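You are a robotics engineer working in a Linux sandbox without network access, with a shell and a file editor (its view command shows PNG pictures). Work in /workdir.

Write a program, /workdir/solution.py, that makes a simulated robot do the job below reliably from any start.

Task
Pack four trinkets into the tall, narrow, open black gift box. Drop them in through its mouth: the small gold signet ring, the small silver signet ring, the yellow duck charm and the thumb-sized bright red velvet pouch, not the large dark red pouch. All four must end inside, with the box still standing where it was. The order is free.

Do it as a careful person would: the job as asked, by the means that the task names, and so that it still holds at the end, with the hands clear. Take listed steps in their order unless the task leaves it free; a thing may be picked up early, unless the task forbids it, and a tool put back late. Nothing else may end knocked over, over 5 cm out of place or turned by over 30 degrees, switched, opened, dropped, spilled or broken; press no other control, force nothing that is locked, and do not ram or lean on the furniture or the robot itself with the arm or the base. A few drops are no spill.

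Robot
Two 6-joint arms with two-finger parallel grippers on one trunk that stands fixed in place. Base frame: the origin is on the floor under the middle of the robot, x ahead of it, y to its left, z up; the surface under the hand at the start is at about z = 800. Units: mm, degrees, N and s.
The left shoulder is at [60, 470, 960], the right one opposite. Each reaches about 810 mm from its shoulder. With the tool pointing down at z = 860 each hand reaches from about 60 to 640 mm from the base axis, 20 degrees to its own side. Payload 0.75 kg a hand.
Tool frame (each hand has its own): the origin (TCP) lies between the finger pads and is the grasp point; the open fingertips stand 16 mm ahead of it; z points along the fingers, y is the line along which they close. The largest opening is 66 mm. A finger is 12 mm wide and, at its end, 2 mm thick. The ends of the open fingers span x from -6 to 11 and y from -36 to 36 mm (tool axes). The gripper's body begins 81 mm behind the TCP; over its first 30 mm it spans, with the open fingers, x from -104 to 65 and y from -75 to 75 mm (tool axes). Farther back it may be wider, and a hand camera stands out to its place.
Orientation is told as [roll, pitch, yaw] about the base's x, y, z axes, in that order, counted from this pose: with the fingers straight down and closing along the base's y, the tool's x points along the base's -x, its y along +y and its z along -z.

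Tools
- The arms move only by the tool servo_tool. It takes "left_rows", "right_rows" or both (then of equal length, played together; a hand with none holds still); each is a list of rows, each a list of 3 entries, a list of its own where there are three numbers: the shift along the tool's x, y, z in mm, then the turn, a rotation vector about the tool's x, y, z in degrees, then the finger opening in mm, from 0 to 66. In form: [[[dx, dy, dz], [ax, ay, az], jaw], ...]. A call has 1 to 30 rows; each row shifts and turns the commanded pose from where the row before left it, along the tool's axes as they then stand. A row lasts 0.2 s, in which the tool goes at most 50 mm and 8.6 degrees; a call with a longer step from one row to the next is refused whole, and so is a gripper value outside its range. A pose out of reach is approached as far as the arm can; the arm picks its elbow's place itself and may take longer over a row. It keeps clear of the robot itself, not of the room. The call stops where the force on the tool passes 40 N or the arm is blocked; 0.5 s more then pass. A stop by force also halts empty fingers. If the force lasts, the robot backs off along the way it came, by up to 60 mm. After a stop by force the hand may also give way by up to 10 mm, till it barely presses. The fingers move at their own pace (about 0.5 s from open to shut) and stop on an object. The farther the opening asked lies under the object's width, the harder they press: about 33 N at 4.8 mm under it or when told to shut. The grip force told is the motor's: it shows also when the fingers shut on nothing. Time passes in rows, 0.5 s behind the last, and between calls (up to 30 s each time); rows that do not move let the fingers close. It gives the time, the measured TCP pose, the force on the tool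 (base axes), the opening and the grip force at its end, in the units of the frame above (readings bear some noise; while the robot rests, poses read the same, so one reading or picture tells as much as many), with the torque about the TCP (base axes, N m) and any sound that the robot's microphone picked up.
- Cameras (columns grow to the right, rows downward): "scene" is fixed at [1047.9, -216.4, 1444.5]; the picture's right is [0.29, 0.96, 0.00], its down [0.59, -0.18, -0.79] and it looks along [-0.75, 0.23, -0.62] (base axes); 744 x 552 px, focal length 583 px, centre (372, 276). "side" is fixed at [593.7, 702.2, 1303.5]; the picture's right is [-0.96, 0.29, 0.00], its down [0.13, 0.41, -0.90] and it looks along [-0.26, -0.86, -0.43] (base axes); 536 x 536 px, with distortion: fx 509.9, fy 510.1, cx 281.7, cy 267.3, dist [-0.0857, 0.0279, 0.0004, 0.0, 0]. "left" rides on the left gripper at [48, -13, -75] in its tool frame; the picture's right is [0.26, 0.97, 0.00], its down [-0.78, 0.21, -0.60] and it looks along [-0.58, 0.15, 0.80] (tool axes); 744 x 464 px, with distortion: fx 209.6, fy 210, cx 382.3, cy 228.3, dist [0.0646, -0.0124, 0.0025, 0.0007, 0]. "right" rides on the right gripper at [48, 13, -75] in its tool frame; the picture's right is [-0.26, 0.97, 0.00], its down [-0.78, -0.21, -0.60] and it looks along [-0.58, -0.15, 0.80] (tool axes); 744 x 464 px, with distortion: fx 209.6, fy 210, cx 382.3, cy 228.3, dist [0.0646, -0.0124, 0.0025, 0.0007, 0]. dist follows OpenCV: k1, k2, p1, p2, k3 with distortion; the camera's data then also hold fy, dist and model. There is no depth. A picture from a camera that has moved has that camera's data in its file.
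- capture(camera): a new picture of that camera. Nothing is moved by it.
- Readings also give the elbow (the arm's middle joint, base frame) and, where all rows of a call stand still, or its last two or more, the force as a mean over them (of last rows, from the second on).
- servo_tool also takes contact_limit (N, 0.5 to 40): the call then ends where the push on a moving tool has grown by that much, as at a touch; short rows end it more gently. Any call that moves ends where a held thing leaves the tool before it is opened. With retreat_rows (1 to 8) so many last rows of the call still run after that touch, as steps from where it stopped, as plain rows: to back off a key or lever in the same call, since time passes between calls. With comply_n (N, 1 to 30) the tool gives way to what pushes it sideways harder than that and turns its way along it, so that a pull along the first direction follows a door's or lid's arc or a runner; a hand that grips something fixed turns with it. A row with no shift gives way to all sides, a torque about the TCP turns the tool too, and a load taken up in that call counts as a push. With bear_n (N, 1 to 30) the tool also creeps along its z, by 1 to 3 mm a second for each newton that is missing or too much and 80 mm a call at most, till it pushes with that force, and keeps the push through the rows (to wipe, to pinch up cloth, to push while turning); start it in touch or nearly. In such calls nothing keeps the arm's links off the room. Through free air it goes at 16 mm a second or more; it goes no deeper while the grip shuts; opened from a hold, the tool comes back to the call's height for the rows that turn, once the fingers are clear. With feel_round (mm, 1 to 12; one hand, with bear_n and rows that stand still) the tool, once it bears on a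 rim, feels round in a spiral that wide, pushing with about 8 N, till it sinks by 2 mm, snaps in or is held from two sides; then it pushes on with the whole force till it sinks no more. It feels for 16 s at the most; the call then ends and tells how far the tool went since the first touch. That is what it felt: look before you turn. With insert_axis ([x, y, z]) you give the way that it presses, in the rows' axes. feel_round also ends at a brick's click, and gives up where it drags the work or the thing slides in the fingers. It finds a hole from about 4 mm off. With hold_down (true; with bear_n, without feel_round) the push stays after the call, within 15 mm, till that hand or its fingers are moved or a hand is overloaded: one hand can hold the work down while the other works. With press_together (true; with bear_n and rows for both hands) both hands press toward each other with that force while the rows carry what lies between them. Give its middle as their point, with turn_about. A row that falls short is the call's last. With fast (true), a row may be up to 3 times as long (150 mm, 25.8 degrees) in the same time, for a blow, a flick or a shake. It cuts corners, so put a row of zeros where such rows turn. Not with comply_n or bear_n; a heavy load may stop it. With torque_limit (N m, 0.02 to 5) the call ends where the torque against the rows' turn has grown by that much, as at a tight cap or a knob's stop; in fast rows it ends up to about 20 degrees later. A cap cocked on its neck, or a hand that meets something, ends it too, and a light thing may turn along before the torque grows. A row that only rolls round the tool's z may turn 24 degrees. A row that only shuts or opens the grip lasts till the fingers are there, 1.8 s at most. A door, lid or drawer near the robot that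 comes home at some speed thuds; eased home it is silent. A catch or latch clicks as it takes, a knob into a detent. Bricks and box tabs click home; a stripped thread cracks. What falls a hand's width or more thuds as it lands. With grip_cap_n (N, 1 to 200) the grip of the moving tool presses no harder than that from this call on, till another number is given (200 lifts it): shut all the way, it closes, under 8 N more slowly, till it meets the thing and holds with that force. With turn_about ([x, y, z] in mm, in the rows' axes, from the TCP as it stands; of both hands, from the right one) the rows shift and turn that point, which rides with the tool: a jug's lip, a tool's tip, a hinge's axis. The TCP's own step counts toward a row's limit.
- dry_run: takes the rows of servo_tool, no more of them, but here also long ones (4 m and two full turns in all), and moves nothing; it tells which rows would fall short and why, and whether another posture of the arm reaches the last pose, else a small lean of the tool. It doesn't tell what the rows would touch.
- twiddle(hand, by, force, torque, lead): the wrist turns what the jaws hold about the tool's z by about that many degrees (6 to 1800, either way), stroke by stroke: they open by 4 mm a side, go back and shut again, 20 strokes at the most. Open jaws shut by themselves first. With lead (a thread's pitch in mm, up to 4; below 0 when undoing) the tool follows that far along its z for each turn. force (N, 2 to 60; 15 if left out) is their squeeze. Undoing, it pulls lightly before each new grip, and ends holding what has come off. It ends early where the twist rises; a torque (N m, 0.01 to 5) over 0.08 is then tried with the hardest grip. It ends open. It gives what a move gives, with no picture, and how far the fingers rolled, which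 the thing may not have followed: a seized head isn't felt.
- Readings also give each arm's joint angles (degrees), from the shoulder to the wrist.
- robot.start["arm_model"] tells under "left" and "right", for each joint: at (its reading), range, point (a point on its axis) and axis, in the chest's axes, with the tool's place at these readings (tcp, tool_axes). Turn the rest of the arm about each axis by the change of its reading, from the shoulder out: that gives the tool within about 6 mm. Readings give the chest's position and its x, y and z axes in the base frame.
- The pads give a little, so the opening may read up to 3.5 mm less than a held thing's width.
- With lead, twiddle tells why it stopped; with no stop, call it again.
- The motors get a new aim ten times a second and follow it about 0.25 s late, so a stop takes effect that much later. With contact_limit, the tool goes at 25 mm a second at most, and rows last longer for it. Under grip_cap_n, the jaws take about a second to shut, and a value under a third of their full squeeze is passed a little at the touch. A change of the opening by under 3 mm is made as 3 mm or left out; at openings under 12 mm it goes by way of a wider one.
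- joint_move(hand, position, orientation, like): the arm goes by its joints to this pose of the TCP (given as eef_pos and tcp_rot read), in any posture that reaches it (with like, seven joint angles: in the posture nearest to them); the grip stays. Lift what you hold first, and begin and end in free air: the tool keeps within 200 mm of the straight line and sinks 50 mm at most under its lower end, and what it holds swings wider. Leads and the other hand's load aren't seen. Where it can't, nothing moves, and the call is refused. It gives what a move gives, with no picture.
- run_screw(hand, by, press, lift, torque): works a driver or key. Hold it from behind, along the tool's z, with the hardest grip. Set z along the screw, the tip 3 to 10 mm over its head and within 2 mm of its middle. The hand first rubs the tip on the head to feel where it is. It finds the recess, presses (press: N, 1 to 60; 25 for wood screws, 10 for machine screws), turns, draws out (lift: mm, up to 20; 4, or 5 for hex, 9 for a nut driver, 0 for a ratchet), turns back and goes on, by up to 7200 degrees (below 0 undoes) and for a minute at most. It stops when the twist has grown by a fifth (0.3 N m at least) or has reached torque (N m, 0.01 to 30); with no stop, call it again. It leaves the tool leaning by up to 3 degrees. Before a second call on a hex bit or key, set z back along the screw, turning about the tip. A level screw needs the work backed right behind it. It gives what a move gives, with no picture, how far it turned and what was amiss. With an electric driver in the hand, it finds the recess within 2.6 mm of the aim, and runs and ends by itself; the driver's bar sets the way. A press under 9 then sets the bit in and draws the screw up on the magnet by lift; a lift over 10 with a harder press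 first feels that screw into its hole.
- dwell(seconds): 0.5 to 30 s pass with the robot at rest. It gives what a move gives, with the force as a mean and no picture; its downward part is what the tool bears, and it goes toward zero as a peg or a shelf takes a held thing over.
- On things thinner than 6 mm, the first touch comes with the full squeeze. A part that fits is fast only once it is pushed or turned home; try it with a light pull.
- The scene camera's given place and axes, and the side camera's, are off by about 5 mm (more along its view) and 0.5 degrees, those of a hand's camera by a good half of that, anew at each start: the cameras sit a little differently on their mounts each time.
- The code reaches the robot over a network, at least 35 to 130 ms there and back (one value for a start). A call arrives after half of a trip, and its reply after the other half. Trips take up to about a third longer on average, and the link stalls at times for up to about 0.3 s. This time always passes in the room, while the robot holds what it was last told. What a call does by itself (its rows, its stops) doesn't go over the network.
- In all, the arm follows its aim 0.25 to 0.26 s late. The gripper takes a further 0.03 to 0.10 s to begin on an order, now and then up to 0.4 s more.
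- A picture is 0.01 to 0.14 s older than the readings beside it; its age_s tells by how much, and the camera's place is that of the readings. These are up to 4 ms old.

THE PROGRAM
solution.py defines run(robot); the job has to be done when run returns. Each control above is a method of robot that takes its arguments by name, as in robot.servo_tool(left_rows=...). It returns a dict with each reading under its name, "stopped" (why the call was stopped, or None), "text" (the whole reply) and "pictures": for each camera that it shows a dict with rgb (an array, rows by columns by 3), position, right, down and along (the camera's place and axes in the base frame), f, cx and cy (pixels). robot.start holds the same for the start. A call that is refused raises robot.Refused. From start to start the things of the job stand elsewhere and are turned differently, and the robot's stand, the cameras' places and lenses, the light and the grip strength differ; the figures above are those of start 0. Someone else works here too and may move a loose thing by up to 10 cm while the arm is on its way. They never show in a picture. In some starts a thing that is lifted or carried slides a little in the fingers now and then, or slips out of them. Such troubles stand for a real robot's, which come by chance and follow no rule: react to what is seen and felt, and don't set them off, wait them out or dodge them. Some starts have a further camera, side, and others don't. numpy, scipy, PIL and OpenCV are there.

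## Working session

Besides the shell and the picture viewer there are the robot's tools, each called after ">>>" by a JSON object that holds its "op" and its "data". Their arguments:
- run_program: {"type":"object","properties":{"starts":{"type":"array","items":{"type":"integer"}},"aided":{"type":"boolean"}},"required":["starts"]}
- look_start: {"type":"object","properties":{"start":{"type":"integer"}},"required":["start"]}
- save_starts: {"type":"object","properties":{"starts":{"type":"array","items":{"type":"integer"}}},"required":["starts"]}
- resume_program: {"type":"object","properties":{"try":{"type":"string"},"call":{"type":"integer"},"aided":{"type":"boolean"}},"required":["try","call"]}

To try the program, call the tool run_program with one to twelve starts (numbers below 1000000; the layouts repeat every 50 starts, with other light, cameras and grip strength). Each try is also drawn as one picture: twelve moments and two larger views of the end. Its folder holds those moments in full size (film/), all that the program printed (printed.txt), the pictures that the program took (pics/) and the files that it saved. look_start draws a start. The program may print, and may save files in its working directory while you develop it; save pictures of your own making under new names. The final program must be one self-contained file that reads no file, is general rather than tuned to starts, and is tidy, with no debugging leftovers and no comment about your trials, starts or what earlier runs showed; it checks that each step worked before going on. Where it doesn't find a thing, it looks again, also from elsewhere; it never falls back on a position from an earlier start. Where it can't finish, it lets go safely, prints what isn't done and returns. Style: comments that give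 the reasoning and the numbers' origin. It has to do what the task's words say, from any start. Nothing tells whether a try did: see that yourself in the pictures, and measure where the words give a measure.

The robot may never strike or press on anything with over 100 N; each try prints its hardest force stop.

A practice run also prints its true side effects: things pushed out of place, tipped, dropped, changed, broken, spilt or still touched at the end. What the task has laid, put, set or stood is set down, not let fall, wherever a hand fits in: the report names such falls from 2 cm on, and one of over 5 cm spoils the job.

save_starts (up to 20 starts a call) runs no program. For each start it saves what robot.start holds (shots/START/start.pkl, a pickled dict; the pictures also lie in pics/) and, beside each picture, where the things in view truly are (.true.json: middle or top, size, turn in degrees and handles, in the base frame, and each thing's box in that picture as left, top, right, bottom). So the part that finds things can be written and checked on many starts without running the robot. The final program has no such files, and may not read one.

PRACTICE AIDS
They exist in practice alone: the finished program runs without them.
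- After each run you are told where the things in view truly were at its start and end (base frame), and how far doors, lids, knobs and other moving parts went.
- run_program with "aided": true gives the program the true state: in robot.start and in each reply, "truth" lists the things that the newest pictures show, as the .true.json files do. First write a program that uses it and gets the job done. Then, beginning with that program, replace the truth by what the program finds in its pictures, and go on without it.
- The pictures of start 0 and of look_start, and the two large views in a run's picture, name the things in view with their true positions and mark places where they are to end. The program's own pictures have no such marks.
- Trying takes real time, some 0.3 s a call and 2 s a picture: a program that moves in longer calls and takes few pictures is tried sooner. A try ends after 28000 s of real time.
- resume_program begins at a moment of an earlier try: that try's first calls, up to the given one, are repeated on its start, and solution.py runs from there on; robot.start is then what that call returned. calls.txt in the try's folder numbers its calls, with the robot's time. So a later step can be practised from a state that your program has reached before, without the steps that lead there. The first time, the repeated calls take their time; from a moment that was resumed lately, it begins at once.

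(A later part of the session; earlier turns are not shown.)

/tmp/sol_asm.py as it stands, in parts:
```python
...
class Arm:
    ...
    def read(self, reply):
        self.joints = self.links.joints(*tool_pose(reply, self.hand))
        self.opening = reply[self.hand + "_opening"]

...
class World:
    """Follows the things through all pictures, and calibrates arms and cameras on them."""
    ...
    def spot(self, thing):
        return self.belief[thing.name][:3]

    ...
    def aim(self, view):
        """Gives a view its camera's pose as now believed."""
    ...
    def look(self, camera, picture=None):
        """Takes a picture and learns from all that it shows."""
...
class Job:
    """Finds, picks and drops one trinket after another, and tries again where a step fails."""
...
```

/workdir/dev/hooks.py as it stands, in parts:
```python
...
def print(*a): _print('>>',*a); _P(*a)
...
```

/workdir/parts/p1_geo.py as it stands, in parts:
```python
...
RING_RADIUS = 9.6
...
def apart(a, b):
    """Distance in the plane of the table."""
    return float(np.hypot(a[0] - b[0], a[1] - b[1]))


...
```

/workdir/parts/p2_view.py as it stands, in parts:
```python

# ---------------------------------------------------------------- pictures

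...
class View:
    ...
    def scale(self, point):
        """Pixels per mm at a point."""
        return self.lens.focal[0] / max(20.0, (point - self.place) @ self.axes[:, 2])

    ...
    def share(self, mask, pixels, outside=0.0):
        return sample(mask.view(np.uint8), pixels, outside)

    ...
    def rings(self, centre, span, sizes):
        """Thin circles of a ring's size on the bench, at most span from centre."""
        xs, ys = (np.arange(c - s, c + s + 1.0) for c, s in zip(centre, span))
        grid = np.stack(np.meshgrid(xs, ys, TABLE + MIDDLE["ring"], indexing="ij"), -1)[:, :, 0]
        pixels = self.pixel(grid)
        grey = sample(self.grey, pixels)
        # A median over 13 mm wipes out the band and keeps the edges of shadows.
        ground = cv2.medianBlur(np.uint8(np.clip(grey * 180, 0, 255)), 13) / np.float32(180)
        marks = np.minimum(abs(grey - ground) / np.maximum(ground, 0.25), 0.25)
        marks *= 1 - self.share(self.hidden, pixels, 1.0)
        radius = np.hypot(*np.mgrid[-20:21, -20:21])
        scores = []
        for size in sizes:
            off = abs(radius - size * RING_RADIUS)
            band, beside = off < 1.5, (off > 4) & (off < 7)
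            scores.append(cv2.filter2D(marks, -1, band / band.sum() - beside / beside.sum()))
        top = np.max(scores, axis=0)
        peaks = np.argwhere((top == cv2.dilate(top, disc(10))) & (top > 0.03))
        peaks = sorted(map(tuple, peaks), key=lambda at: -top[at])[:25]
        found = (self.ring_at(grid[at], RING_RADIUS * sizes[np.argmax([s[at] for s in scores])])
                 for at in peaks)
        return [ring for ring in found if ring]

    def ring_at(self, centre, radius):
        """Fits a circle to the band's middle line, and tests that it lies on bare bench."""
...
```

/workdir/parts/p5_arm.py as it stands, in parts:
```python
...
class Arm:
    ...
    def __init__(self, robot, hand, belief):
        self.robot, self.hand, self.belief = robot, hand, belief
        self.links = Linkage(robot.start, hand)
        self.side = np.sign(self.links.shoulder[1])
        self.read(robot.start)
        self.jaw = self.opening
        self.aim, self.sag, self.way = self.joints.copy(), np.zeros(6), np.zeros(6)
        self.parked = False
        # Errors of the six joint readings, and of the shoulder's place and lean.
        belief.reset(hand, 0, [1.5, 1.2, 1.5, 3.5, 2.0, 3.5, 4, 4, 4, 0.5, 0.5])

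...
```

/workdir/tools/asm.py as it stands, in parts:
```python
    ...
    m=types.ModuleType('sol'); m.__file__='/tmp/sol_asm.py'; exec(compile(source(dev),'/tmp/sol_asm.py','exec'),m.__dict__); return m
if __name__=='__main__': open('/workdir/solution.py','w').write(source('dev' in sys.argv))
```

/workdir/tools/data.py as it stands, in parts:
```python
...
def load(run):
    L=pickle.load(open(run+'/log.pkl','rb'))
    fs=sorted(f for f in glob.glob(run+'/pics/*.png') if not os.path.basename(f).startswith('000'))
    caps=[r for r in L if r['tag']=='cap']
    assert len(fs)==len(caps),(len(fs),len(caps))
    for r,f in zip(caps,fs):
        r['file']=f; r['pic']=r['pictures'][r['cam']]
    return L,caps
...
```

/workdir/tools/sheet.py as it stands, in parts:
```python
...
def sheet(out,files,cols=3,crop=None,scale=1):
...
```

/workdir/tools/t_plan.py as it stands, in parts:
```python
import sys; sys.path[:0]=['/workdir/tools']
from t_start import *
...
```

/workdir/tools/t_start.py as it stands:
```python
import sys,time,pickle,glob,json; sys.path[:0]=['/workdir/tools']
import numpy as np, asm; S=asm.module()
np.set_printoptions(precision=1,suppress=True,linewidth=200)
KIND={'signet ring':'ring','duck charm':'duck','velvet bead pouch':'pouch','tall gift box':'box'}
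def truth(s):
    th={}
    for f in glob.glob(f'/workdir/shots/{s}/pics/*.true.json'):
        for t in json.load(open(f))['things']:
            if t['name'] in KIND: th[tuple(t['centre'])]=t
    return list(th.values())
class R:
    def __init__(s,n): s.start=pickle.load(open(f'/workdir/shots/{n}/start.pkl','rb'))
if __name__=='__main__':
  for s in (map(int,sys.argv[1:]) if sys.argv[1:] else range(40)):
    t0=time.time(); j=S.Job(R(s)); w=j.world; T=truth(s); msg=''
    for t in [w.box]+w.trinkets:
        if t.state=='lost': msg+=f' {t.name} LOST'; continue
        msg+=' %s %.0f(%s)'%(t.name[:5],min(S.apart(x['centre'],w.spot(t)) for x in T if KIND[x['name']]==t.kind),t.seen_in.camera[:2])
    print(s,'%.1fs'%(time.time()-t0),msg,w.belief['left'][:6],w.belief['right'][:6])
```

>>> {"op": "run_program", "data": {"starts": [2,10,14,34,18,1], "aided": true}}

```text
start 2: the program ran to its end; ended at 571 s after 342 calls; force stops 0; side effects: none; picture: runs/008_start2/film.png
truly, at the start (base frame, mm): signet ring middle [435.0, 28.0, 803.0], turned -136.0 degrees; tall gift box middle [422.0, 160.0, 838.0], turned 24.0 degrees; signet ring middle [355.0, -166.0, 803.0], turned -86.0 degrees; duck charm middle [584.0, 248.0, 817.0], turned -27.0 degrees; velvet bead pouch middle [623.0, -176.0, 818.0], turned -52.0 degrees; red jar lid middle [565.0, 340.0, 867.0], turned -90.0 degrees; red bead jar middle [565.0, 340.0, 835.0], turned -90.0 degrees; blue jar lid middle [565.0, 415.0, 867.0], turned -90.0 degrees; blue bead jar middle [565.0, 415.0, 835.0], turned -90.0 degrees; white jar lid middle [565.0, 490.0, 867.0], turned -90.0 degrees; wide shallow drawer middle [443.0, 61.0, 698.0], slid to 0.0 (shut 0.0, open 360.0); tall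 gift box lid middle [630.0, 50.0, 808.0], turned -90.0 degrees; spray bottle trigger middle [753.0, 335.0, 1025.0], turned to -0.0 degrees (shut 0.0, open 20.0); white bead jar middle [565.0, 490.0, 835.0], turned -90.0 degrees; resin pendant middle [680.0, 340.0, 803.0], turned 0.0 degrees; resin pendant middle [680.0, 395.0, 803.0], turned 0.0 degrees
truly, at the end (base frame, mm): tall gift box middle [421.0, 160.0, 838.0], turned 24.0 degrees; velvet bead pouch middle [408.0, 168.0, 827.0], turned -38.0 degrees; red jar lid middle [565.0, 340.0, 867.0], turned -90.0 degrees; big satin scrunchie middle [350.0, -500.0, 815.0], turned -90.0 degrees; blue jar lid middle [565.0, 415.0, 867.0], turned -90.0 degrees; red bead jar middle [565.0, 340.0, 835.0], turned -90.0 degrees; white jar lid middle [565.0, 490.0, 867.0], turned -90.0 degrees; blue bead jar middle [565.0, 415.0, 835.0], turned -90.0 degrees; white bead jar middle [565.0, 490.0, 835.0], turned -90.0 degrees; index card middle [565.0, -420.0, 801.0], turned -90.0 degrees; small satin scrunchie middle [350.0, -630.0, 814.0], turned -90.0 degrees; spray bottle trigger middle [753.0, 335.0, 1025.0], turned to -0.0 degrees (shut 0.0, open 20.0); wing earring card middle [399.0, 654.0, 801.0], turned -90.0 degrees; bangle middle [570.0, 580.0, 803.0], turned -90.0 degrees; resin pendant middle [680.0, 340.0, 803.0], turned 0.0 degrees; index card middle [660.0, -420.0, 801.0], turned -90.0 degrees
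truly, parts that move: wide shallow drawer slides from 0 (shut) to 360 (open) mm: 0 at the start, 0 to 0 on the way, 0 at the end; spray bottle trigger turns from 0 (shut) to 20 (open) degrees: -0 at the start, -0 to -0 on the way, -0 at the end; tare key slides from 0 (shut) to 2 (open) mm: -0 at the start, -0 to -0 on the way, -0 at the end; embosser lever turns from 0 (shut) to 45 (open) degrees: -0 at the start, -0 to -0 on the way, -0 at the end; counter plus key slides from 0 (shut) to 2 (open) mm: -0 at the start, -0 to -0 on the way, -0 at the end
first ring: the fingers shut on nothing
pouch: the box is not under the hand
first ring: it has been moved
pouch: the box is not under the hand
pouch: the box is not under the hand
All four trinkets are in the box.

start 10: the program crashed; ended at 1 s after 1 calls; force stops 0; side effects: none; picture: runs/008_start10/film.png
truly, at the start (base frame, mm): signet ring middle [400.0, 90.0, 803.0], turned 142.0 degrees; tall gift box middle [444.0, -163.0, 838.0], turned -142.0 degrees; signet ring middle [321.0, -225.0, 803.0], turned -126.0 degrees; duck charm middle [591.0, 98.0, 817.0], turned 21.0 degrees; velvet bead pouch middle [531.0, -221.0, 818.0], turned 62.0 degrees; red jar lid middle [515.0, 240.0, 867.0], turned -90.0 degrees; red bead jar middle [515.0, 240.0, 835.0], turned -90.0 degrees; blue jar lid middle [515.0, 315.0, 867.0], turned -90.0 degrees; blue bead jar middle [515.0, 315.0, 835.0], turned -90.0 degrees; wide shallow drawer middle [393.0, -39.0, 698.0], slid to 0.0 (shut 0.0, open 360.0); tall gift box lid middle [580.0, -50.0, 808.0], turned -90.0 degrees; white jar lid middle [515.0, 390.0, 867.0], turned -90.0 degrees; white bead jar middle [515.0, 390.0, 835.0],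 turned -90.0 degrees; spray bottle trigger middle [703.0, 235.0, 1025.0], turned to -0.0 degrees (shut 0.0, open 20.0)
truly, at the end (base frame, mm): signet ring middle [400.0, 90.0, 803.0], turned 142.0 degrees; tall gift box middle [444.0, -163.0, 838.0], turned -142.0 degrees; signet ring middle [321.0, -225.0, 803.0], turned -126.0 degrees; duck charm middle [591.0, 98.0, 817.0], turned 21.0 degrees; velvet bead pouch middle [531.0, -221.0, 818.0], turned 62.0 degrees; red jar lid middle [515.0, 240.0, 867.0], turned -90.0 degrees; red bead jar middle [515.0, 240.0, 835.0], turned -90.0 degrees; blue jar lid middle [515.0, 315.0, 867.0], turned -90.0 degrees; blue bead jar middle [515.0, 315.0, 835.0], turned -90.0 degrees; wide shallow drawer middle [393.0, -39.0, 698.0], slid to 0.0 (shut 0.0, open 360.0); tall gift box lid middle [580.0, -50.0, 808.0], turned -90.0 degrees; white jar lid middle [515.0, 390.0, 867.0], turned -90.0 degrees; white bead jar middle [515.0, 390.0, 835.0], turned -90.0 degrees; spray bottle trigger middle [703.0, 235.0, 1025.0], turned to -0.0 degrees (shut 0.0, open 20.0)
truly, parts that move: wide shallow drawer slides from 0 (shut) to 360 (open) mm: 0 at the start, 0 to 0 on the way, 0 at the end; spray bottle trigger turns from 0 (shut) to 20 (open) degrees: -0 at the start, -0 to -0 on the way, -0 at the end
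Traceback (most recent call last):
  File "solution.py", line 1153, in run
    try: _run(_Spy(robot))
         ~~~~^^^^^^^^^^^^^
  File "solution.py", line 1093, in run
    job.pack()
    ~~~~~~~~^^
  File "solution.py", line 874, in pack
    self.overview()
    ~~~~~~~~~~~~~^^
  File "solution.py", line 891, in overview
    arm.park()
    ~~~~~~~~^^
  File "solution.py", line 536, in park
    self.go(place, axes)
    ~~~~~~~^^^^^^^^^^^^^
  File "solution.py", line 1135, in _go2
    q0=a.joints.copy(); ok=_go(a,place,axes,*r,**k); _EV.append(('go',_N[0],a.hand,q0,a.joints.copy(),a.aim.copy(),a.way.copy(),ok)); p,R=a.pose(); e=_LOG[-1][2]
                           ~~~^^^^^^^^^^^^^^^^^^^^^
  File "solution.py", line 507, in go
    reply = self.play(rows[begin:begin + 27] + self.rest(2))
  File "solution.py", line 482, in play
    reply = self.robot.servo_tool(**{self.hand + "_rows": rows}, **options)
  File "solution.py", line 1111, in call
    r=f(**k); _N[0]+=1
Refused: 66.1 is not a number from 0 to 66

start 14: the program ran to its end; ended at 234 s after 154 calls; force stops 0; side effects: none; picture: runs/008_start14/film.png
truly, at the start (base frame, mm): signet ring middle [425.0, -36.0, 803.0], turned 6.0 degrees; tall gift box middle [494.0, -160.0, 838.0], turned -29.0 degrees; signet ring middle [370.0, -41.0, 803.0], turned -93.0 degrees; duck charm middle [545.0, 77.0, 817.0], turned -27.0 degrees; velvet bead pouch middle [540.0, -284.0, 818.0], turned 99.0 degrees; red jar lid middle [565.0, 240.0, 867.0], turned -90.0 degrees; wide shallow drawer middle [443.0, -39.0, 698.0], slid to 0.0 (shut 0.0, open 360.0); tall gift box lid middle [630.0, -50.0, 808.0], turned -90.0 degrees; red bead jar middle [565.0, 240.0, 835.0], turned -90.0 degrees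; pliers middle [708.0, -222.0, 808.0], turned -82.0 degrees; blue jar lid middle [565.0, 315.0, 867.0], turned -90.0 degrees
truly, at the end (base frame, mm): tall gift box middle [495.0, -159.0, 838.0], turned -29.0 degrees; signet ring middle [491.0, -175.0, 809.0], turned -109.0 degrees; blue jar lid middle [565.0, 315.0, 867.0], turned -90.0 degrees; white jar lid middle [565.0, 390.0, 867.0], turned -90.0 degrees; red jar lid middle [565.0, 240.0, 867.0], turned -90.0 degrees; blue bead jar middle [565.0, 315.0, 835.0], turned -90.0 degrees; white bead jar middle [565.0, 390.0, 835.0], turned -90.0 degrees; red bead jar middle [565.0, 240.0, 835.0], turned -90.0 degrees; wing earring card middle [399.0, 554.0, 801.0], turned -90.0 degrees; big satin scrunchie middle [350.0, -600.0, 815.0], turned -90.0 degrees; bangle middle [570.0, 480.0, 803.0], turned -90.0 degrees; index card middle [565.0, -520.0, 801.0], turned -90.0 degrees; bangle middle [570.0, 565.0, 803.0], turned -90.0 degrees; spray bottle trigger middle [753.0, 235.0, 1025.0], turned to -0.0 degrees (shut 0.0, open 20.0); resin pendant middle [680.0, 350.0, 803.0], turned 0.0 degrees; resin pendant middle [680.0, 295.0, 803.0], turned 0.0 degrees
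truly, parts that move: wide shallow drawer slides from 0 (shut) to 360 (open) mm: 0 at the start, 0 to 0 on the way, 0 at the end; tare key slides from 0 (shut) to 2 (open) mm: -0 at the start, -0 to -0 on the way, -0 at the end; spray bottle trigger turns from 0 (shut) to 20 (open) degrees: -0 at the start, -0 to -0 on the way, -0 at the end; embosser lever turns from 0 (shut) to 45 (open) degrees: -0 at the start, -0 to -0 on the way, -0 at the end; counter plus key slides from 0 (shut) to 2 (open) mm: -0 at the start, -0 to -0 on the way, -0 at the end
All four trinkets are in the box.

start 34: the program ran to its end; ended at 255 s after 161 calls; force stops 0; side effects: none; picture: runs/008_start34/film.png
truly, at the start (base frame, mm): signet ring middle [225.0, 89.0, 803.0], turned 9.0 degrees; tall gift box middle [376.0, -42.0, 838.0], turned -122.0 degrees; signet ring middle [297.0, -172.0, 803.0], turned 158.0 degrees; duck charm middle [613.0, 138.0, 817.0], turned 130.0 degrees; velvet bead pouch middle [519.0, -17.0, 818.0], turned -75.0 degrees; red jar lid middle [515.0, 290.0, 867.0], turned -90.0 degrees; tall gift box lid middle [580.0, 0.0, 808.0], turned -90.0 degrees; wide shallow drawer middle [393.0, 11.0, 698.0], slid to 0.0 (shut 0.0, open 360.0); pliers middle [658.0, -172.0, 808.0], turned -82.0 degrees; red bead jar middle [515.0, 290.0, 835.0], turned -90.0 degrees; blue jar lid middle [515.0, 365.0, 867.0], turned -90.0 degrees; index card middle [515.0, -470.0, 801.0], turned -90.0 degrees; blue bead jar middle [515.0, 365.0, 835.0], turned -90.0 degrees
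truly, at the end (base frame, mm): tall gift box middle [375.0, -42.0, 838.0], turned -122.0 degrees; duck charm middle [363.0, -53.0, 812.0], turned 41.0 degrees; velvet bead pouch middle [377.0, -31.0, 829.0], turned -39.0 degrees; blue jar lid middle [515.0, 365.0, 867.0], turned -90.0 degrees; red jar lid middle [515.0, 290.0, 867.0], turned -90.0 degrees; white jar lid middle [515.0, 440.0, 867.0], turned -90.0 degrees; blue bead jar middle [515.0, 365.0, 835.0], turned -90.0 degrees; red bead jar middle [515.0, 290.0, 835.0], turned -90.0 degrees; white bead jar middle [515.0, 440.0, 835.0], turned -90.0 degrees; big satin scrunchie middle [300.0, -550.0, 815.0], turned -90.0 degrees; index card middle [515.0, -470.0, 801.0], turned -90.0 degrees; spray bottle trigger middle [703.0, 285.0, 1025.0], turned to -0.0 degrees (shut 0.0, open 20.0); bangle middle [520.0, 530.0, 803.0], turned -90.0 degrees; wing earring card middle [349.0, 604.0, 801.0], turned -90.0 degrees; resin pendant middle [630.0, 345.0, 803.0], turned 0.0 degrees; resin pendant middle [630.0, 290.0, 803.0], turned 0.0 degrees
truly, parts that move: wide shallow drawer slides from 0 (shut) to 360 (open) mm: 0 at the start, 0 to 0 on the way, 0 at the end; spray bottle trigger turns from 0 (shut) to 20 (open) degrees: -0 at the start, -0 to -0 on the way, -0 at the end; tare key slides from 0 (shut) to 2 (open) mm: -0 at the start, -0 to -0 on the way, -0 at the end; embosser lever turns from 0 (shut) to 45 (open) degrees: -0 at the start, -0 to -0 on the way, -0 at the end
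All four trinkets are in the box.

start 18: the program ran to its end; ended at 272 s after 165 calls; force stops 0; side effects: none; picture: runs/008_start18/film.png
truly, at the start (base frame, mm): signet ring middle [324.0, 212.0, 803.0], turned -108.0 degrees; tall gift box middle [423.0, 63.0, 838.0], turned -112.0 degrees; signet ring middle [397.0, -104.0, 803.0], turned 59.0 degrees; duck charm middle [561.0, 270.0, 817.0], turned 130.0 degrees; velvet bead pouch middle [500.0, 27.0, 818.0], turned 81.0 degrees; red jar lid middle [515.0, 340.0, 867.0], turned -90.0 degrees; red bead jar middle [515.0, 340.0, 835.0], turned -90.0 degrees; blue jar lid middle [515.0, 415.0, 867.0], turned -90.0 degrees; blue bead jar middle [515.0, 415.0, 835.0], turned -90.0 degrees; spray bottle trigger middle [703.0, 335.0, 1025.0], turned to -0.0 degrees (shut 0.0, open 20.0); white jar lid middle [515.0, 490.0, 867.0], turned -90.0 degrees; tall gift box lid middle [580.0, 50.0, 808.0], turned -90.0 degrees; white bead jar middle [515.0, 490.0, 835.0], turned -90.0 degrees; resin pendant middle [630.0, 340.0, 803.0], turned 0.0 degrees; resin pendant middle [630.0, 395.0, 803.0], turned 0.0 degrees; spray bottle middle [740.0, 335.0, 935.0], turned 0.0 degrees
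truly, at the end (base frame, mm): tall gift box middle [423.0, 63.0, 838.0], turned -112.0 degrees; duck charm middle [436.0, 42.0, 821.0], turned 51.0 degrees; red jar lid middle [515.0, 340.0, 867.0], turned -90.0 degrees; blue jar lid middle [515.0, 415.0, 867.0], turned -90.0 degrees; big satin scrunchie middle [300.0, -500.0, 815.0], turned -90.0 degrees; red bead jar middle [515.0, 340.0, 835.0], turned -90.0 degrees; white jar lid middle [515.0, 490.0, 867.0], turned -90.0 degrees; blue bead jar middle [515.0, 415.0, 835.0], turned -90.0 degrees; index card middle [515.0, -420.0, 801.0], turned -90.0 degrees; white bead jar middle [515.0, 490.0, 835.0], turned -90.0 degrees; spray bottle trigger middle [703.0, 335.0, 1025.0], turned to -0.0 degrees (shut 0.0, open 20.0); small satin scrunchie middle [300.0, -630.0, 814.0], turned -90.0 degrees; index card middle [610.0, -420.0, 801.0], turned -90.0 degrees; rubber stamp middle [580.0, -540.0, 839.0], turned 0.0 degrees; resin pendant middle [630.0, 340.0, 803.0], turned 0.0 degrees; resin pendant middle [630.0, 395.0, 803.0], turned 0.0 degrees
truly, parts that move: spray bottle trigger turns from 0 (shut) to 20 (open) degrees: -0 at the start, -0 to -0 on the way, -0 at the end; wide shallow drawer slides from 0 (shut) to 360 (open) mm: 0 at the start, 0 to 0 on the way, 0 at the end; embosser lever turns from 0 (shut) to 45 (open) degrees: -0 at the start, -0 to -0 on the way, -0 at the end; tare key slides from 0 (shut) to 2 (open) mm: -0 at the start, -0 to -0 on the way, -0 at the end
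All four trinkets are in the box.

start 1: the program ran to its end; ended at 287 s after 180 calls; force stops 0; side effects: none; picture: runs/008_start1/film.png
truly, at the start (base frame, mm): signet ring middle [377.0, 19.0, 803.0], turned 150.0 degrees; tall gift box middle [429.0, -60.0, 838.0], turned 166.0 degrees; signet ring middle [352.0, -129.0, 803.0], turned 128.0 degrees; duck charm middle [547.0, 197.0, 817.0], turned -164.0 degrees; velvet bead pouch middle [532.0, -65.0, 818.0], turned -13.0 degrees; red jar lid middle [565.0, 290.0, 867.0], turned -90.0 degrees; red bead jar middle [565.0, 290.0, 835.0], turned -90.0 degrees; blue jar lid middle [565.0, 365.0, 867.0], turned -90.0 degrees; blue bead jar middle [565.0, 365.0, 835.0], turned -90.0 degrees; wide shallow drawer middle [443.0, 11.0, 698.0], slid to 0.0 (shut 0.0, open 360.0); white jar lid middle [565.0, 440.0, 867.0], turned -90.0 degrees; tall gift box lid middle [630.0, 0.0, 808.0], turned -90.0 degrees; white bead jar middle [565.0, 440.0, 835.0], turned -90.0 degrees
truly, at the end (base frame, mm): tall gift box middle [429.0, -60.0, 838.0], turned 166.0 degrees; signet ring middle [412.0, -63.0, 809.0], turned 56.0 degrees; duck charm middle [424.0, -73.0, 812.0], turned -117.0 degrees; velvet bead pouch middle [442.0, -53.0, 824.0], turned -91.0 degrees; blue jar lid middle [565.0, 365.0, 867.0], turned -90.0 degrees; red jar lid middle [565.0, 290.0, 867.0], turned -90.0 degrees; white jar lid middle [565.0, 440.0, 867.0], turned -90.0 degrees; blue bead jar middle [565.0, 365.0, 835.0], turned -90.0 degrees; red bead jar middle [565.0, 290.0, 835.0], turned -90.0 degrees; big satin scrunchie middle [350.0, -550.0, 815.0], turned -90.0 degrees; white bead jar middle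 [565.0, 440.0, 835.0], turned -90.0 degrees; wing earring card middle [399.0, 604.0, 801.0], turned -90.0 degrees; index card middle [565.0, -470.0, 801.0], turned -90.0 degrees; bangle middle [570.0, 530.0, 803.0], turned -90.0 degrees; spray bottle trigger middle [753.0, 285.0, 1025.0], turned to -0.0 degrees (shut 0.0, open 20.0); resin pendant middle [680.0, 345.0, 803.0], turned 0.0 degrees
truly, parts that move: wide shallow drawer slides from 0 (shut) to 360 (open) mm: 0 at the start, 0 to 0 on the way, 0 at the end; spray bottle trigger turns from 0 (shut) to 20 (open) degrees: -0 at the start, -0 to -0 on the way, -0 at the end; tare key slides from 0 (shut) to 2 (open) mm: -0 at the start, -0 to -0 on the way, -0 at the end
second ring: it is not where it was seen
All four trinkets are in the box.
```

```bash
cd /workdir && cat > tools/tr.py <<'EOF'
import sys,re
# compact trace: only the last go of each run of gos
L=open(sys.argv[1]+'/trace.txt').read().split('\n'); a=int(sys.argv[2]) if len(sys.argv)>2 else 0; b=int(sys.argv[3]) if len(sys.argv)>3 else 9999
n=0
for i,l in enumerate(L):
    m=re.match(r' (go|look|jaw) +(\d+)',l)
    if m: n=int(m.group(2))
    if not a<=n<=b: continue
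    if l.startswith(' go') and i+1<len(L) and L[i+1].startswith(' go') and 'all' not in sys.argv: continue
    l=re.sub(r' +',' ',l); l=re.sub(r' sag \[.*?\] F \[.*?\]','',l) if 'all' not in sys.argv else l
    if l.startswith(' look'): l=re.sub(r' \d\.\ds','',l)
    print(l[:170])
EOF
python3 tools/tr.py runs/008_start2 0 32; echo ...; grep -n '>>' runs/008_start2/trace.txt; python3 tools/tr.py runs/008_start2 108 160
```

```text
 look 0 scene box[413.6 164.6]e9.6 first[427. 32.1]e9.0 duck[577.9 252.1]e7.4 pouch[ 616.3 -174.3]e6.9
 look 0 side box[416.5 163.6]e6.6 first[430.5 31.4]e5.6 duck[579.6 251.6]e5.6 pouch[ 619.4 -174.2]e4.0
 look 0 left box[419.4 163.9]e4.7 first[433.3 31.4]e3.8 duck[582.6 251.6]e3.8
 look 0 right second[ 356.7 -168.3]e2.8 pouch[ 621.7 -174.8]e1.8
 go 3 right to [ 330. -330. 1080.] err [-2.2 -0.3 0.5] tip 263.0 q [ 23. -18. 109. 9. 61. -13.] op 66.0
 look 5 scene box[420.8 163.6]e3.8 first[435. 31.2]e3.2 second[ 353.8 -164.6]e1.8 duck[584.9 251.3]e3.4 pouch[ 623.4 -175. ]e1.1
 look 6 side box[420.8 164.5]e4.7 first[434.9 32. ]e4.0 second[ 354. -163.5]e2.7 duck[584.6 252.2]e4.3 pouch[ 623.5 -174. ]e2.1
 look 7 left box[420.6 163.4]e3.7 first[434.9 30.9]e2.9 second[ 354. -164.6]e1.7 duck[584.1 251.5]e3.5
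 look 8 right second[ 356. -166.]e1.0 pouch[ 625.2 -175.7]e2.2
 plan_grip left ring cost 0.1 yaw -50 lean 7 0.1s
 plan_drop left cost 0.0 yaw -40 lean 3
 plan_grip right ring cost 0.6 yaw 50 lean 19 0.1s
 plan_drop right cost 3.6 yaw 60 lean 47
 go 9 left to [431.6 35.8 966.8] err [ -2.1 -0.8 -15.1] tip 135.0 q [-49. 56. 32. -2. 86. 3.] op 42.0
 look 10 left box[422.7 161.3]e1.5 first[437. 29.5]e2.5 duck[585.5 250. ]e2.5 pouch[ 625.2 -175.6]e2.2
 plan_grip left ring cost 0.1 yaw -40 lean 7 0.1s
 go 14 left to [433.3 32.7 916.8] err [1.5 1.3 4.6] tip 104.6 q [-49. 55. 39. -2. 78. -7.] op 42.0
 look 15 left box[422.4 161.2]e1.3 first[436.7 29.6]e2.3 second[ 356.3 -165.6]e1.3 duck[585.1 249.9]e2.2 pouch[ 624.6 -175.3]e1.8
 go 18 left to [435.3 30.8 866.8] err [-1.9 -0.4 -1.7] tip 48.4 q [-49. 58. 44. -1. 71. -8.] op 42.0
 look 19 left pouch[ 624.7 -175.3]e1.9
 go 22 left to [437. 29.3 830.8] err [0.8 0.5 1.2] tip 15.2 q [-49. 60. 46. -1. 66. -8.] op 42.0
 look 23 left pouch[ 624.8 -175.3]e2.0
 go 27 left to [437.8 28.8 816.3] err [ 0.8 -0.8 2.8] tip 2.2 q [-49. 61. 46. -1. 64. -7.] op 41.9
 look 28 left pouch[ 624.9 -175.3]e2.0
 jaw 29 left 0.0 -> 0.0 0.0 at [437.7 23.6 818.9] t 44.1
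 jaw 30 left 42.0 -> 41.1 0.0 at [443.1 29.5 819.1] t 46.1
>> first ring: the fingers shut on nothing
 go 31 left to [435.2 35.7 966.8] err [-0.8 -2.1 -5.9] tip 144.2 q [-49. 55. 31. -1. 86. -8.] op 41.5
 plan_grip left ring cost 2.7 yaw -60 lean 39 0.1s
 plan_drop left cost 0.6 yaw -40 lean 15
 plan_grip right ring cost 0.0 yaw 50 lean -1 0.1s
 plan_drop right cost 4.4 yaw 60 lean 47
 go 32 left to [ 327.7 -115.8 967. ] err [1. 1.9 0.8] tip 150.8 q [-66. 46. 54. 3. 41. -8.] op 41.5
...
38:>> first ring: the fingers shut on nothing
179:>> pouch: the box is not under the hand
188:>> first ring: it has been moved
242:>> pouch: the box is not under the hand
343:>> pouch: the box is not under the hand
390:>> All four trinkets are in the box.
 go 109 right to [ 597.8 -190.1 975.5] err [ 0.8 1.6 -13.8] tip 144.2 q [26. 50. 42. 4. 68. -4.] op 49.9
 look 110 right pouch[ 625.1 -174.5]e2.6
 plan_grip right pouch cost 0.9 yaw 30 lean 23 0.1s
 go 114 right to [ 607.2 -184.8 925.5] err [-1.2 -0. -0.6] tip 107.4 q [26. 52. 45. 5. 61. -3.] op 49.9
 look 115 right pouch[ 625.1 -174.4]e2.6
 go 118 right to [ 616. -179.7 875.5] err [-0.6 0.8 -0.1] tip 57.9 q [26. 57. 46. 4. 55. -4.] op 49.9
 look 119 right pouch[ 625.1 -174.3]e2.7
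 go 122 right to [ 622.4 -175.9 839.5] err [0.3 0.1 1.1] tip 23.1 q [26. 62. 44. 5. 53. -4.] op 49.9
 look 123 right pouch[ 625.1 -174.3]e2.7
 go 127 right to [ 624.9 -174.4 825.5] err [ 0.2 1.2 -0.2] tip 7.8 q [26. 63. 44. 5. 51. -3.] op 49.9
 look 128 right pouch[ 625.1 -174.3]e2.7
 jaw 129 right 0.0 -> 21.8 12.7 at [ 625.4 -172.9 825.3] t 204.7
 go 130 right to [ 600.2 -187.8 967.5] err [-0.7 -0.5 -3.9] tip 146.1 q [26. 50. 42. 5. 67. -3.] op 21.8
 plan_drop right cost 3.8 yaw 60 lean 51
 go 131 right to [421.5 159.7 955.7] err [-0.8 -1.2 3.1] tip 143.2 q [59. 62. 32. 3. 36. -0.] op 21.8
 look 132 right box[422.9 161.5]e2.4
 go 135 right to [421.6 159.3 915.7] err [ 0.2 0.3 -0.3] tip 99.7 q [59. 64. 36. 3. 30. -0.] op 21.8
 look 136 right box[422.9 161.5]e2.4
 go 139 right to [421.6 159.3 888.7] err [-0.3 -0.2 -2.4] tip 70.7 q [59. 65. 39. 3. 25. -0.] op 21.6
 look 140 right 
 go 142 right to [ 598.4 -189.7 975.5] err [0.1 0. 0.7] tip 158.7 q [26. 48. 42. 4. 68. -3.] op 21.6
 look 143 right 
 go 146 right to [ 607.2 -184.6 925.5] err [-0.2 0.1 0.6] tip 108.6 q [26. 52. 45. 4. 62. -4.] op 21.6
 look 147 right 
 go 150 right to [ 617.8 -178.5 865.5] err [-0.2 -0.9 0.8] tip 48.8 q [26. 58. 46. 5. 54. -4.] op 21.6
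 look 151 right 
 go 154 right to [ 625. -174.3 824.5] err [2.2 2. 1.3] tip 8.3 q [26. 63. 43. 5. 51. -4.] op 21.6
 jaw 155 right 50.0 -> 49.6 0.0 at [ 626.8 -172.7 825.3] t 252.0
>> pouch: the box is not under the hand
 go 156 right to [ 601.5 -187.6 967.5] err [-1.3 -0.5 -5. ] tip 145.0 q [25. 50. 42. 5. 67. -4.] op 49.6
 plan_grip left ring cost 0.1 yaw -40 lean 7 0.1s
 plan_drop left cost 0.0 yaw -40 lean 3
 plan_grip right ring cost 0.6 yaw 50 lean 19 0.1s
 plan_drop right cost 3.6 yaw 60 lean 47
 go 159 left to [431.2 35.1 966.8] err [ -0.7 1.7 -16.8] tip 133.4 q [-49. 56. 32. -1. 87. -7.] op 42.4
 look 160 left box[422.9 161.5]e2.4 first[484.1 65.9]e2.9 pouch[ 628. -174.1]e3.1
>> first ring: it has been moved
 plan_grip left pouch cost inf 0.1s
 plan_grip right pouch cost 0.9 yaw 30 lean 23 0.1s
 plan_drop right cost 3.7 yaw 60 lean 51
```

```bash
cd /workdir && cat > tools/pv.py <<'EOF'
import sys,glob,pickle,os; sys.path.insert(0,'/workdir/tools'); from sheet import sheet
import cv2
def files(run):
    st,L,EV=pickle.load(open(run+'/log.pkl','rb'))
    fs=sorted(f for f in glob.glob(run+'/pics/*.png') if not os.path.basename(f).startswith('000'))
    ns=[i+1 for i,l in enumerate(L) if l[0]=='capture']
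    return dict(zip(ns,fs))
if __name__=='__main__':
    # pv.py [full] run:n,n,n run:n
    full='full' in sys.argv; ims=[]
    for a in sys.argv[1:]:
        if ':' not in a: continue
        run,ns=a.split(':'); F=files('/workdir/runs/'+run)
        for n in ns.split(','):
            im=cv2.imread(F[int(n)] if n.isdigit() else f'/workdir/runs/{run}/pics/000_{n}.png')
            if not full: im=im[20:330,190:570].copy() if im.shape[0]==464 else cv2.resize(im,(380,310),interpolation=cv2.INTER_AREA)
            cv2.putText(im,run+':'+n,(4,16),0,.55,(0,255,0),2); ims.append(im)
    sheet('/workdir/view/a.jpg',ims,cols=min(len(ims),2 if full else 4))
EOF
python3 tools/pv.py 008_start2:10,15,19,23,28,132,136,140; python3 tools/tr.py runs/008_start1 | grep -B14 -A3 '>> second' | cut -c1-150
```

```text
 look 45 right box[438.3 -61.3]e9.4
 jaw 46 right 29.8 -> 29.9 0.1 at [439.3 -59.4 887.2] t 72.2
 go 47 right to [440.2 -59.8 956.8] err [-1.3 1.3 -3. ] tip 137.1 q [48. 53. 37. -2. 86. 4.] op 29.9
 look 48 right box[438.3 -61.4]e9.4
 plan_grip left ring cost inf 0.1s
 plan_grip right ring cost 9.9 yaw 30 lean 47 0.1s
 plan_drop right cost 0.9 yaw 50 lean 15
 go 49 right to [ 684.3 -275.8 966.2] err [ 0.2 -2. -0.2] tip 149.7 q [ 14. 48. 55. 19. 37. -33.] op 41.8
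 look 50 right 
 plan_grip right ring cost 5.1 yaw 20 lean 47 0.1s
 go 54 right to [ 699.3 -257. 916.2] err [-0. 1.5 1.2] tip 101.3 q [18. 55. 53. 1. 28. -8.] op 41.8
 look 55 right 
 go 58 right to [ 719.5 -249.4 866.2] err [ 0.3 -1.3 -0.3] tip 49.7 q [18. 64. 46. 2. 27. -9.] op 41.8
 look 59 right 
>> second ring: it is not where it was seen
 go 60 right to [ 679. -265.8 966.2] err [ 1.3 0.4 -0.5] tip 149.5 q [18. 47. 57. 2. 32. -9.] op 41.8
 plan_grip left duck cost 0.1 yaw -30 lean 7 0.1s
 plan_drop left cost 1.3 yaw -50 lean 27
```

View /workdir/view/a.jpg

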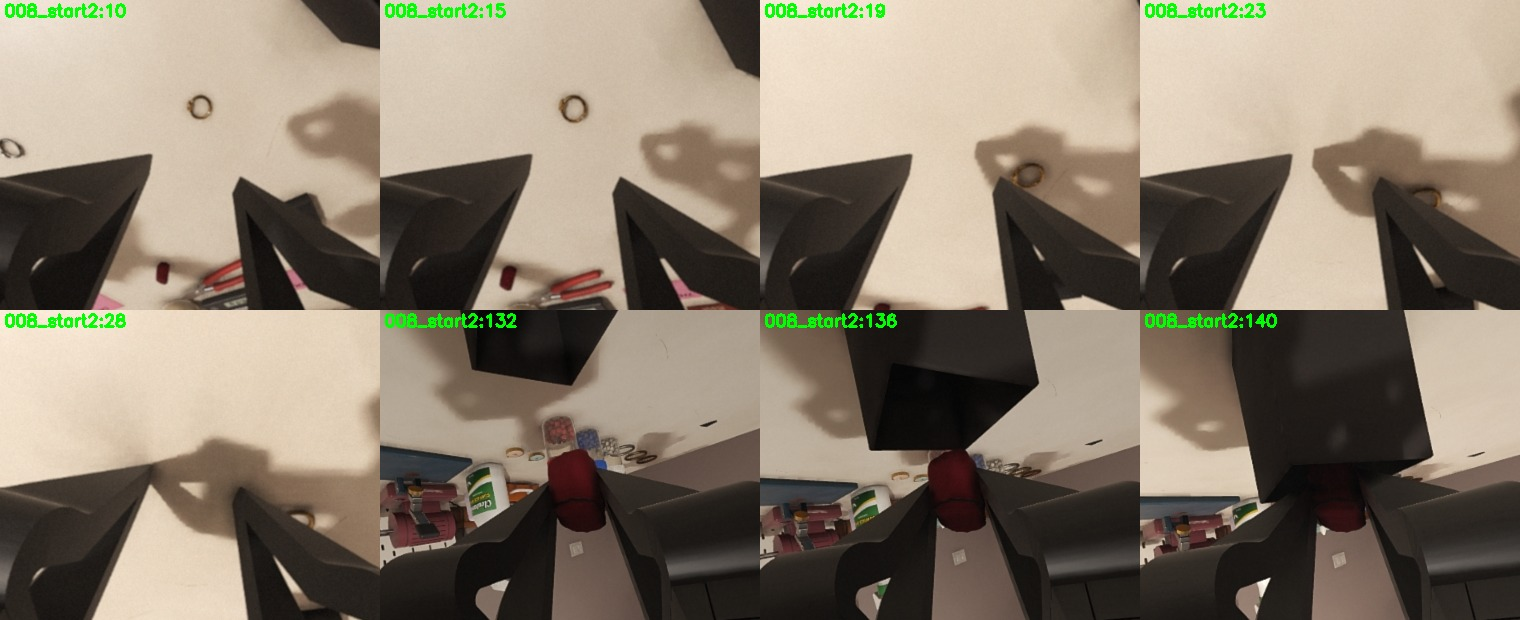

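```bash
cd /workdir && python3 - <<'EOF'
import sys; sys.path.insert(0,'tools'); from ed import sub
sub('parts/p5_arm.py',("self.jaw = self.opening\n","self.jaw = 66.0\n"))
sub('parts/p2_view.py',('''        found = (self.ring_at(grid[at], RING_RADIUS * sizes[np.argmax([s[at] for s in scores])])
                 for at in peaks)
        return [ring for ring in found if ring]
''','''        # A ring lies by itself, unlike a rivet or the eye of a pendant.
        plain = np.pad((marks < 0.12) * self.share(self.bench | self.hidden, pixels, 1.0), 20)
        found = []
        for i, j in peaks:
            ring = self.ring_at(grid[i, j], RING_RADIUS * sizes[np.argmax([score[i, j] for score in scores])])
            if ring:
                ring.alone = plain[i:i + 41, j:j + 41][radius > 17].mean()
                found.append(ring)
        return found
'''))
EOF
cat > tools/replay.py <<'EOF'
import sys; sys.path[:0]=['/workdir/tools']
from t_start import *
import cv2, pv
class Rb: pass
def replay(run,each):
    """feeds a run's pictures to a new World; each(world, view, n, truth things) after every look"""
    st,L,EV=pickle.load(open(run+'/log.pkl','rb')); F=pv.files(run); r=Rb(); r.start=st; w=S.World(r); known={}
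    for e in EV:
        if e[0]!='look': continue
        _,n,cam,jaws,states,_t=e
        first=n==0 and cam not in w.latest
        if first: pic=st['pictures'][cam]; tr=st.get('truth')
        else: n+=1; pic=dict(L[n-1][2]['pictures'][cam]); pic['rgb']=cv2.imread(F[n])[...,::-1]; tr=L[n-1][2].get('truth')
        for h,(jaw,op) in jaws.items(): w.arms[h].jaw,w.arms[h].opening=jaw,op
        for t in w.trinkets:
            s=states[t.name]
            if s in('held','packed'): t.state=s
            elif t.state in('held','packed'): t.state='lost'
        v=w.look(cam,pic); each(w,v,n,[t for t in tr or [] if t['name'] in KIND])
EOF
cat > tools/t_rings.py <<'EOF'
import sys; sys.path[:0]=['/workdir/tools']
from replay import *
rows=[]; whole=np.mean(S.ZONE,1),np.diff(S.ZONE)[:,0]/2
import os
for s in sorted(map(int,os.listdir('/workdir/shots'))):
    r=R(s); j=S.Job(r); w=j.world; T=[t for t in truth(s) if KIND[t['name']]=='ring']
    for cam,v in w.latest.items():
        w.aim(v)
        for g in v.rings(*whole,[.87,1,1.15]):
            d=min(S.apart(g.spot,t['centre']) for t in T); rows.append((s,cam,d<25,g.merit,g.alone,g.size,v.scale(g.spot),*g.spot[:2]))
pickle.dump(rows,open('/tmp/rings.pkl','wb'))
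for cam in('scene','side','left','right'):
    A=np.array([r[3:7] for r in rows if r[1]==cam and r[2]]); print(cam,len(A),np.percentile(A,[0,2,10,50,90,100],axis=0).T.round(2).tolist())
print(sum(not r[2] for r in rows),'false')
for r in rows:
    if not r[2] and r[3]>.5 and r[4]>.6: print(r[:2],np.round(r[3:],2).tolist())
EOF
python3 tools/t_rings.py
```

```text
scene 79 [[0.59, 0.66, 0.83, 0.96, 1.0, 1.0], [0.78, 0.89, 1.0, 1.0, 1.0, 1.0], [0.88, 0.91, 0.96, 0.98, 0.99, 1.01], [0.56, 0.57, 0.61, 0.73, 0.88, 0.97]]
side 73 [[0.62, 0.68, 0.75, 0.92, 1.0, 1.0], [0.64, 0.79, 0.96, 1.0, 1.0, 1.0], [0.92, 0.92, 0.94, 0.96, 0.99, 1.04], [0.47, 0.49, 0.5, 0.65, 0.84, 0.95]]
left 60 [[0.75, 0.75, 0.83, 1.0, 1.0, 1.0], [0.99, 1.0, 1.0, 1.0, 1.0, 1.0], [0.91, 0.93, 0.95, 0.97, 0.98, 0.99], [0.47, 0.48, 0.5, 0.64, 0.78, 0.86]]
right 57 [[0.62, 0.63, 0.74, 0.96, 1.0, 1.0], [0.76, 0.99, 1.0, 1.0, 1.0, 1.0], [0.92, 0.92, 0.94, 0.97, 0.99, 1.0], [0.44, 0.47, 0.52, 0.67, 0.78, 0.88]]
47 false
(0, 'scene') [0.58, 0.75, 1.02, 0.79, 730.95, 281.04]
(0, 'scene') [0.58, 0.69, 0.84, 0.71, 636.7, 350.44]
(0, 'right') [0.58, 0.82, 0.94, 0.64, 266.8, -313.5]
(0, 'right') [0.71, 0.79, 1.27, 0.63, 270.54, -347.65]
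(0, 'right') [0.67, 0.81, 1.3, 0.62, 270.54, -370.58]
(1, 'scene') [0.75, 0.84, 0.9, 0.71, 737.53, -247.72]
(1, 'right') [0.67, 0.83, 0.79, 0.69, 224.45, -260.39]
(1, 'right') [0.62, 0.82, 0.87, 0.66, 225.37, -328.3]
(1, 'right') [0.62, 0.84, 1.07, 0.65, 226.56, -381.8]
(1, 'right') [0.58, 0.83, 1.32, 0.69, 227.56, -240.56]
(2, 'scene') [0.58, 0.84, 0.99, 0.64, 686.07, 350.77]
(2, 'right') [0.58, 0.85, 0.76, 0.71, 223.31, -267.3]
(2, 'right') [0.62, 0.81, 1.08, 0.68, 224.79, -344.5]
(2, 'right') [0.75, 0.82, 1.12, 0.7, 226.8, -295.09]
(2, 'right') [0.58, 0.73, 0.96, 0.69, 224.37, -315.68]
(3, 'scene') [0.62, 0.8, 1.0, 0.75, 638.57, 349.73]
(4, 'scene') [0.58, 0.79, 0.83, 0.74, 682.93, 252.43]
(6, 'scene') [0.58, 0.88, 1.13, 0.67, 726.99, -236.62]
(6, 'scene') [0.58, 0.66, 0.98, 0.72, 679.33, 395.99]
(6, 'right') [0.67, 0.98, 0.77, 0.69, 234.54, -265.27]
(8, 'left') [0.58, 0.9, 0.89, 0.7, 269.04, -140.47]
(8, 'right') [0.75, 0.87, 1.16, 0.7, 276.05, -320.93]
(10, 'scene') [0.62, 0.8, 0.85, 0.76, 677.34, -292.73]
(11, 'right') [0.67, 0.81, 1.09, 0.71, 221.93, -292.05]
(11, 'right') [0.58, 0.86, 0.75, 0.72, 218.46, -267.17]
(14, 'scene') [0.67, 0.85, 0.86, 0.79, 734.2, -292.31]
(17, 'right') [0.75, 0.85, 1.03, 0.68, 219.96, -367.55]
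(17, 'right') [0.58, 0.9, 0.82, 0.71, 219.65, -282.73]
(18, 'scene') [0.71, 0.85, 0.86, 0.71, 666.85, -193.08]
(20, 'right') [0.56, 0.7, 1.17, 0.35, 758.12, -154.25]
(21, 'left') [0.58, 0.91, 1.09, 0.81, 226.07, -139.88]
(24, 'scene') [0.67, 0.84, 1.22, 0.93, 729.5, -241.31]
(26, 'scene') [0.67, 0.91, 0.76, 0.7, 736.01, -240.63]
(27, 'scene') [0.62, 0.8, 0.84, 0.59, 634.6, 248.86]
(31, 'scene') [0.62, 0.74, 0.9, 0.64, 685.27, 243.08]
(33, 'scene') [0.67, 0.83, 0.83, 0.73, 729.66, -243.71]
(34, 'scene') [0.75, 0.75, 0.8, 0.72, 667.69, -243.32]
(35, 'scene') [0.58, 0.82, 0.91, 0.68, 642.19, 339.9]
(37, 'right') [0.62, 0.88, 0.86, 0.62, 220.37, -304.7]
(37, 'right') [0.57, 0.86, 0.91, 0.62, 218.78, -316.83]
```

```bash
cd /workdir && cat > tools/t_slack.py <<'EOF'
import sys,pickle,glob,numpy as np
np.set_printoptions(precision=2,suppress=True,linewidth=200)
for run in sorted(glob.glob('/workdir/runs/'+sys.argv[1]+'*')):
    st,L,EV=pickle.load(open(run+'/log.pkl','rb'))
    for h in('left','right'):
        G=[e for e in EV if e[0]=='go' and e[2]==h and e[7]]
        if len(G)<15: continue
        out=[]
        for j in range(6):
            A=np.array([[1,np.sin(np.radians(e[4][1])),e[6][j],e[5][j]-e[4][j]] for e in G if (e[4][j]-e[3][j])*e[6][j]>.15 and abs(e[4]-e[3]).max()<12])
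            if len(A)<8 or abs(A[:,2].mean())>.95: out.append('  --  '); continue
            X=A[:,[0,2]]; c=np.linalg.lstsq(X,A[:,3],rcond=None)[0]; out.append('%5.2f±%.2f(%.2f)'%(c[0],c[1],np.std(X@c-A[:,3])))
        print(run[-8:],h[0],' '.join(out))
EOF
python3 tools/t_slack.py 008; grep -h -B2 -A0 'jaw.* 0.0 ->' runs/008_start*/trace.txt | grep -v look | sed -E 's/ +/ /g; s/sag.*F/F/; s/ q \[[^]]*\]//; s/ at .*//; s/to \[[^]]*\]//' | grep -v '^--' | paste - - | cut -c1-140
```

```text
8_start1 l   --     --   -0.48±0.66(0.39)   --   -0.01±0.44(0.36)  0.00±0.13(0.23)
8_start1 r  0.04±0.11(0.05) -1.50±1.04(0.18) -0.29±0.34(0.30)  0.14±0.16(0.21) -0.09±0.26(0.28)  0.08±0.19(0.27)
_start14 r -0.03±0.13(0.07) -1.64±1.26(0.22) -0.41±0.41(0.47) -0.04±0.11(0.45) -0.13±0.14(0.32)  0.15±0.15(0.48)
_start18 l   --   -1.46±1.19(0.20) -0.35±0.43(0.33)  0.04±0.07(0.10) -0.03±0.27(0.30) -0.01±0.10(0.22)
_start18 r  0.03±0.14(0.06) -1.68±1.24(0.17) -0.48±0.27(0.29)  0.12±0.10(0.17)  0.00±0.15(0.21) -0.05±0.05(0.27)
8_start2 l -0.01±0.09(0.06) -1.57±1.09(0.19) -0.33±0.38(0.33) -0.11±0.10(0.19)  0.17±0.40(0.33) -0.07±0.17(0.28)
8_start2 r  0.03±0.10(0.05) -1.70±1.27(0.17) -0.41±0.23(0.34) -0.03±0.07(0.25) -0.05±0.18(0.31)  0.09±0.04(0.26)
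_start34 l -0.02±0.12(0.08) -1.46±1.13(0.14) -0.40±0.45(0.25)   --    0.16±0.46(0.24)  0.02±-0.03(0.15)
_start34 r -0.04±0.13(0.07) -1.48±1.13(0.18) -0.29±0.31(0.26)  0.05±0.04(0.13) -0.01±0.23(0.21) -0.12±-0.04(0.14)
 go 32 right  err [ 0.4 -0.1 2.4] tip 7.7 F [-4. -3. 22.] op 42.1	 jaw 34 right 0.0 -> 19.8 14.6
 go 81 left  err [-0.2 1.1 6.6] tip 7.6 F [-8. 6. 24.] op 41.8	 jaw 83 left 0.0 -> 15.8 12.5
 go 118 right  err [-0.7 -0.4 0.1] tip 8.1 F [-10. -6. 4.] op 50.0	 jaw 120 right 0.0 -> 21.6 13.0
 go 158 right  err [ 1. -0.1 2.5] tip 5.5 F [ 6. -4. 28.] op 41.4	 jaw 160 right 0.0 -> 23.0 13.7
 go 27 right  err [0.2 0.6 2.3] tip 1.9 F [-1. -4. 8.] op 41.4	 jaw 29 right 0.0 -> 21.5 14.5
 go 62 right  err [-0.1 -0.8 2.4] tip 2.8 F [ 8. 8. 14.] op 42.2	 jaw 64 right 0.0 -> 20.0 13.5
 go 97 right  err [-0.8 1.6 1.3] tip 2.3 F [-19. -23. 6.] op 42.2	 jaw 99 right 0.0 -> 17.0 14.7
 go 132 right  err [-1.1 -0.7 -1.1] tip 6.9 F [-4. -1. 5.] op 50.0	 jaw 134 right 0.0 -> 20.7 13.4
 go 27 left  err [-0.2 0.1 1.9] tip 1.1 F [-2. -1. 12.] op 42.2	 jaw 29 left 0.0 -> 22.1 16.4
 go 65 right  err [0.1 0. 2.4] tip 0.7 F [-7. -7. 9.] op 42.2	 jaw 67 right 0.0 -> 21.1 11.9
 go 102 left  err [-0.2 0.8 -0.8] tip 0.2 F [ 6. -2. 4.] op 42.2	 jaw 104 left 0.0 -> 15.3 13.3
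 go 143 right  err [-1.6 -1.4 -1.5] tip 6.5 F [-16. -11. 3.] op 50.0	 jaw 145 right 0.0 -> 17.3 14.7
 go 27 left  err [ 0.8 -0.8 2.8] tip 2.2 F [-14. 17. 4.] op 41.9	 jaw 29 left 0.0 -> 0.0 0.0
 go 55 left  err [-0.2 0.5 2.3] tip 3.6 F [ 7. -10. 10.] op 41.5	 jaw 57 left 0.0 -> 19.9 13.9
 go 90 left  err [-0.9 0. 2.1] tip 3.1 F [-21. 9. 6.] op 41.9	 jaw 92 left 0.0 -> 14.5 13.9
 go 127 right  err [ 0.2 1.2 -0.2] tip 7.8 F [-20. -11. 2.] op 49.9	 jaw 129 right 0.0 -> 21.8 12.7
 go 181 right  err [-1.2 0.7 -1.7] tip 6.3 F [4. 1. 5.] op 49.6	 jaw 183 right 0.0 -> 21.4 12.9
 go 231 left  err [-0.6 0.1 2.5] tip 1.5 F [-16. 15. 5.] op 42.0	 jaw 233 left 0.0 -> 21.6 13.3
 go 272 right  err [0.2 1.8 0.7] tip 8.7 F [-7. -3. 4.] op 50.5	 jaw 274 right 0.0 -> 21.4 12.2
 go 320 right  err [-1.1 0. -2.2] tip 5.8 F [-18. -9. 3.] op 50.2	 jaw 322 right 0.0 -> 21.4 12.6
 go 27 left  err [-0.1 -0.4 2.5] tip 1.2 F [ 3. -3. 13.] op 42.2	 jaw 29 left 0.0 -> 20.1 12.9
 go 65 right  err [-0.1 0.6 2.5] tip 0.2 F [-1. -1. 15.] op 42.0	 jaw 67 right 0.0 -> 22.5 12.6
 go 102 left  err [ 1.8 -0.2 2.4] tip 3.4 F [-14. 7. 4.] op 42.0	 jaw 104 left 0.0 -> 14.8 13.0
 go 139 right  err [ 0.2 -1. -2.9] tip 5.1 F [4. 4. 4.] op 50.3	 jaw 141 right 0.0 -> 21.1 12.7
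```

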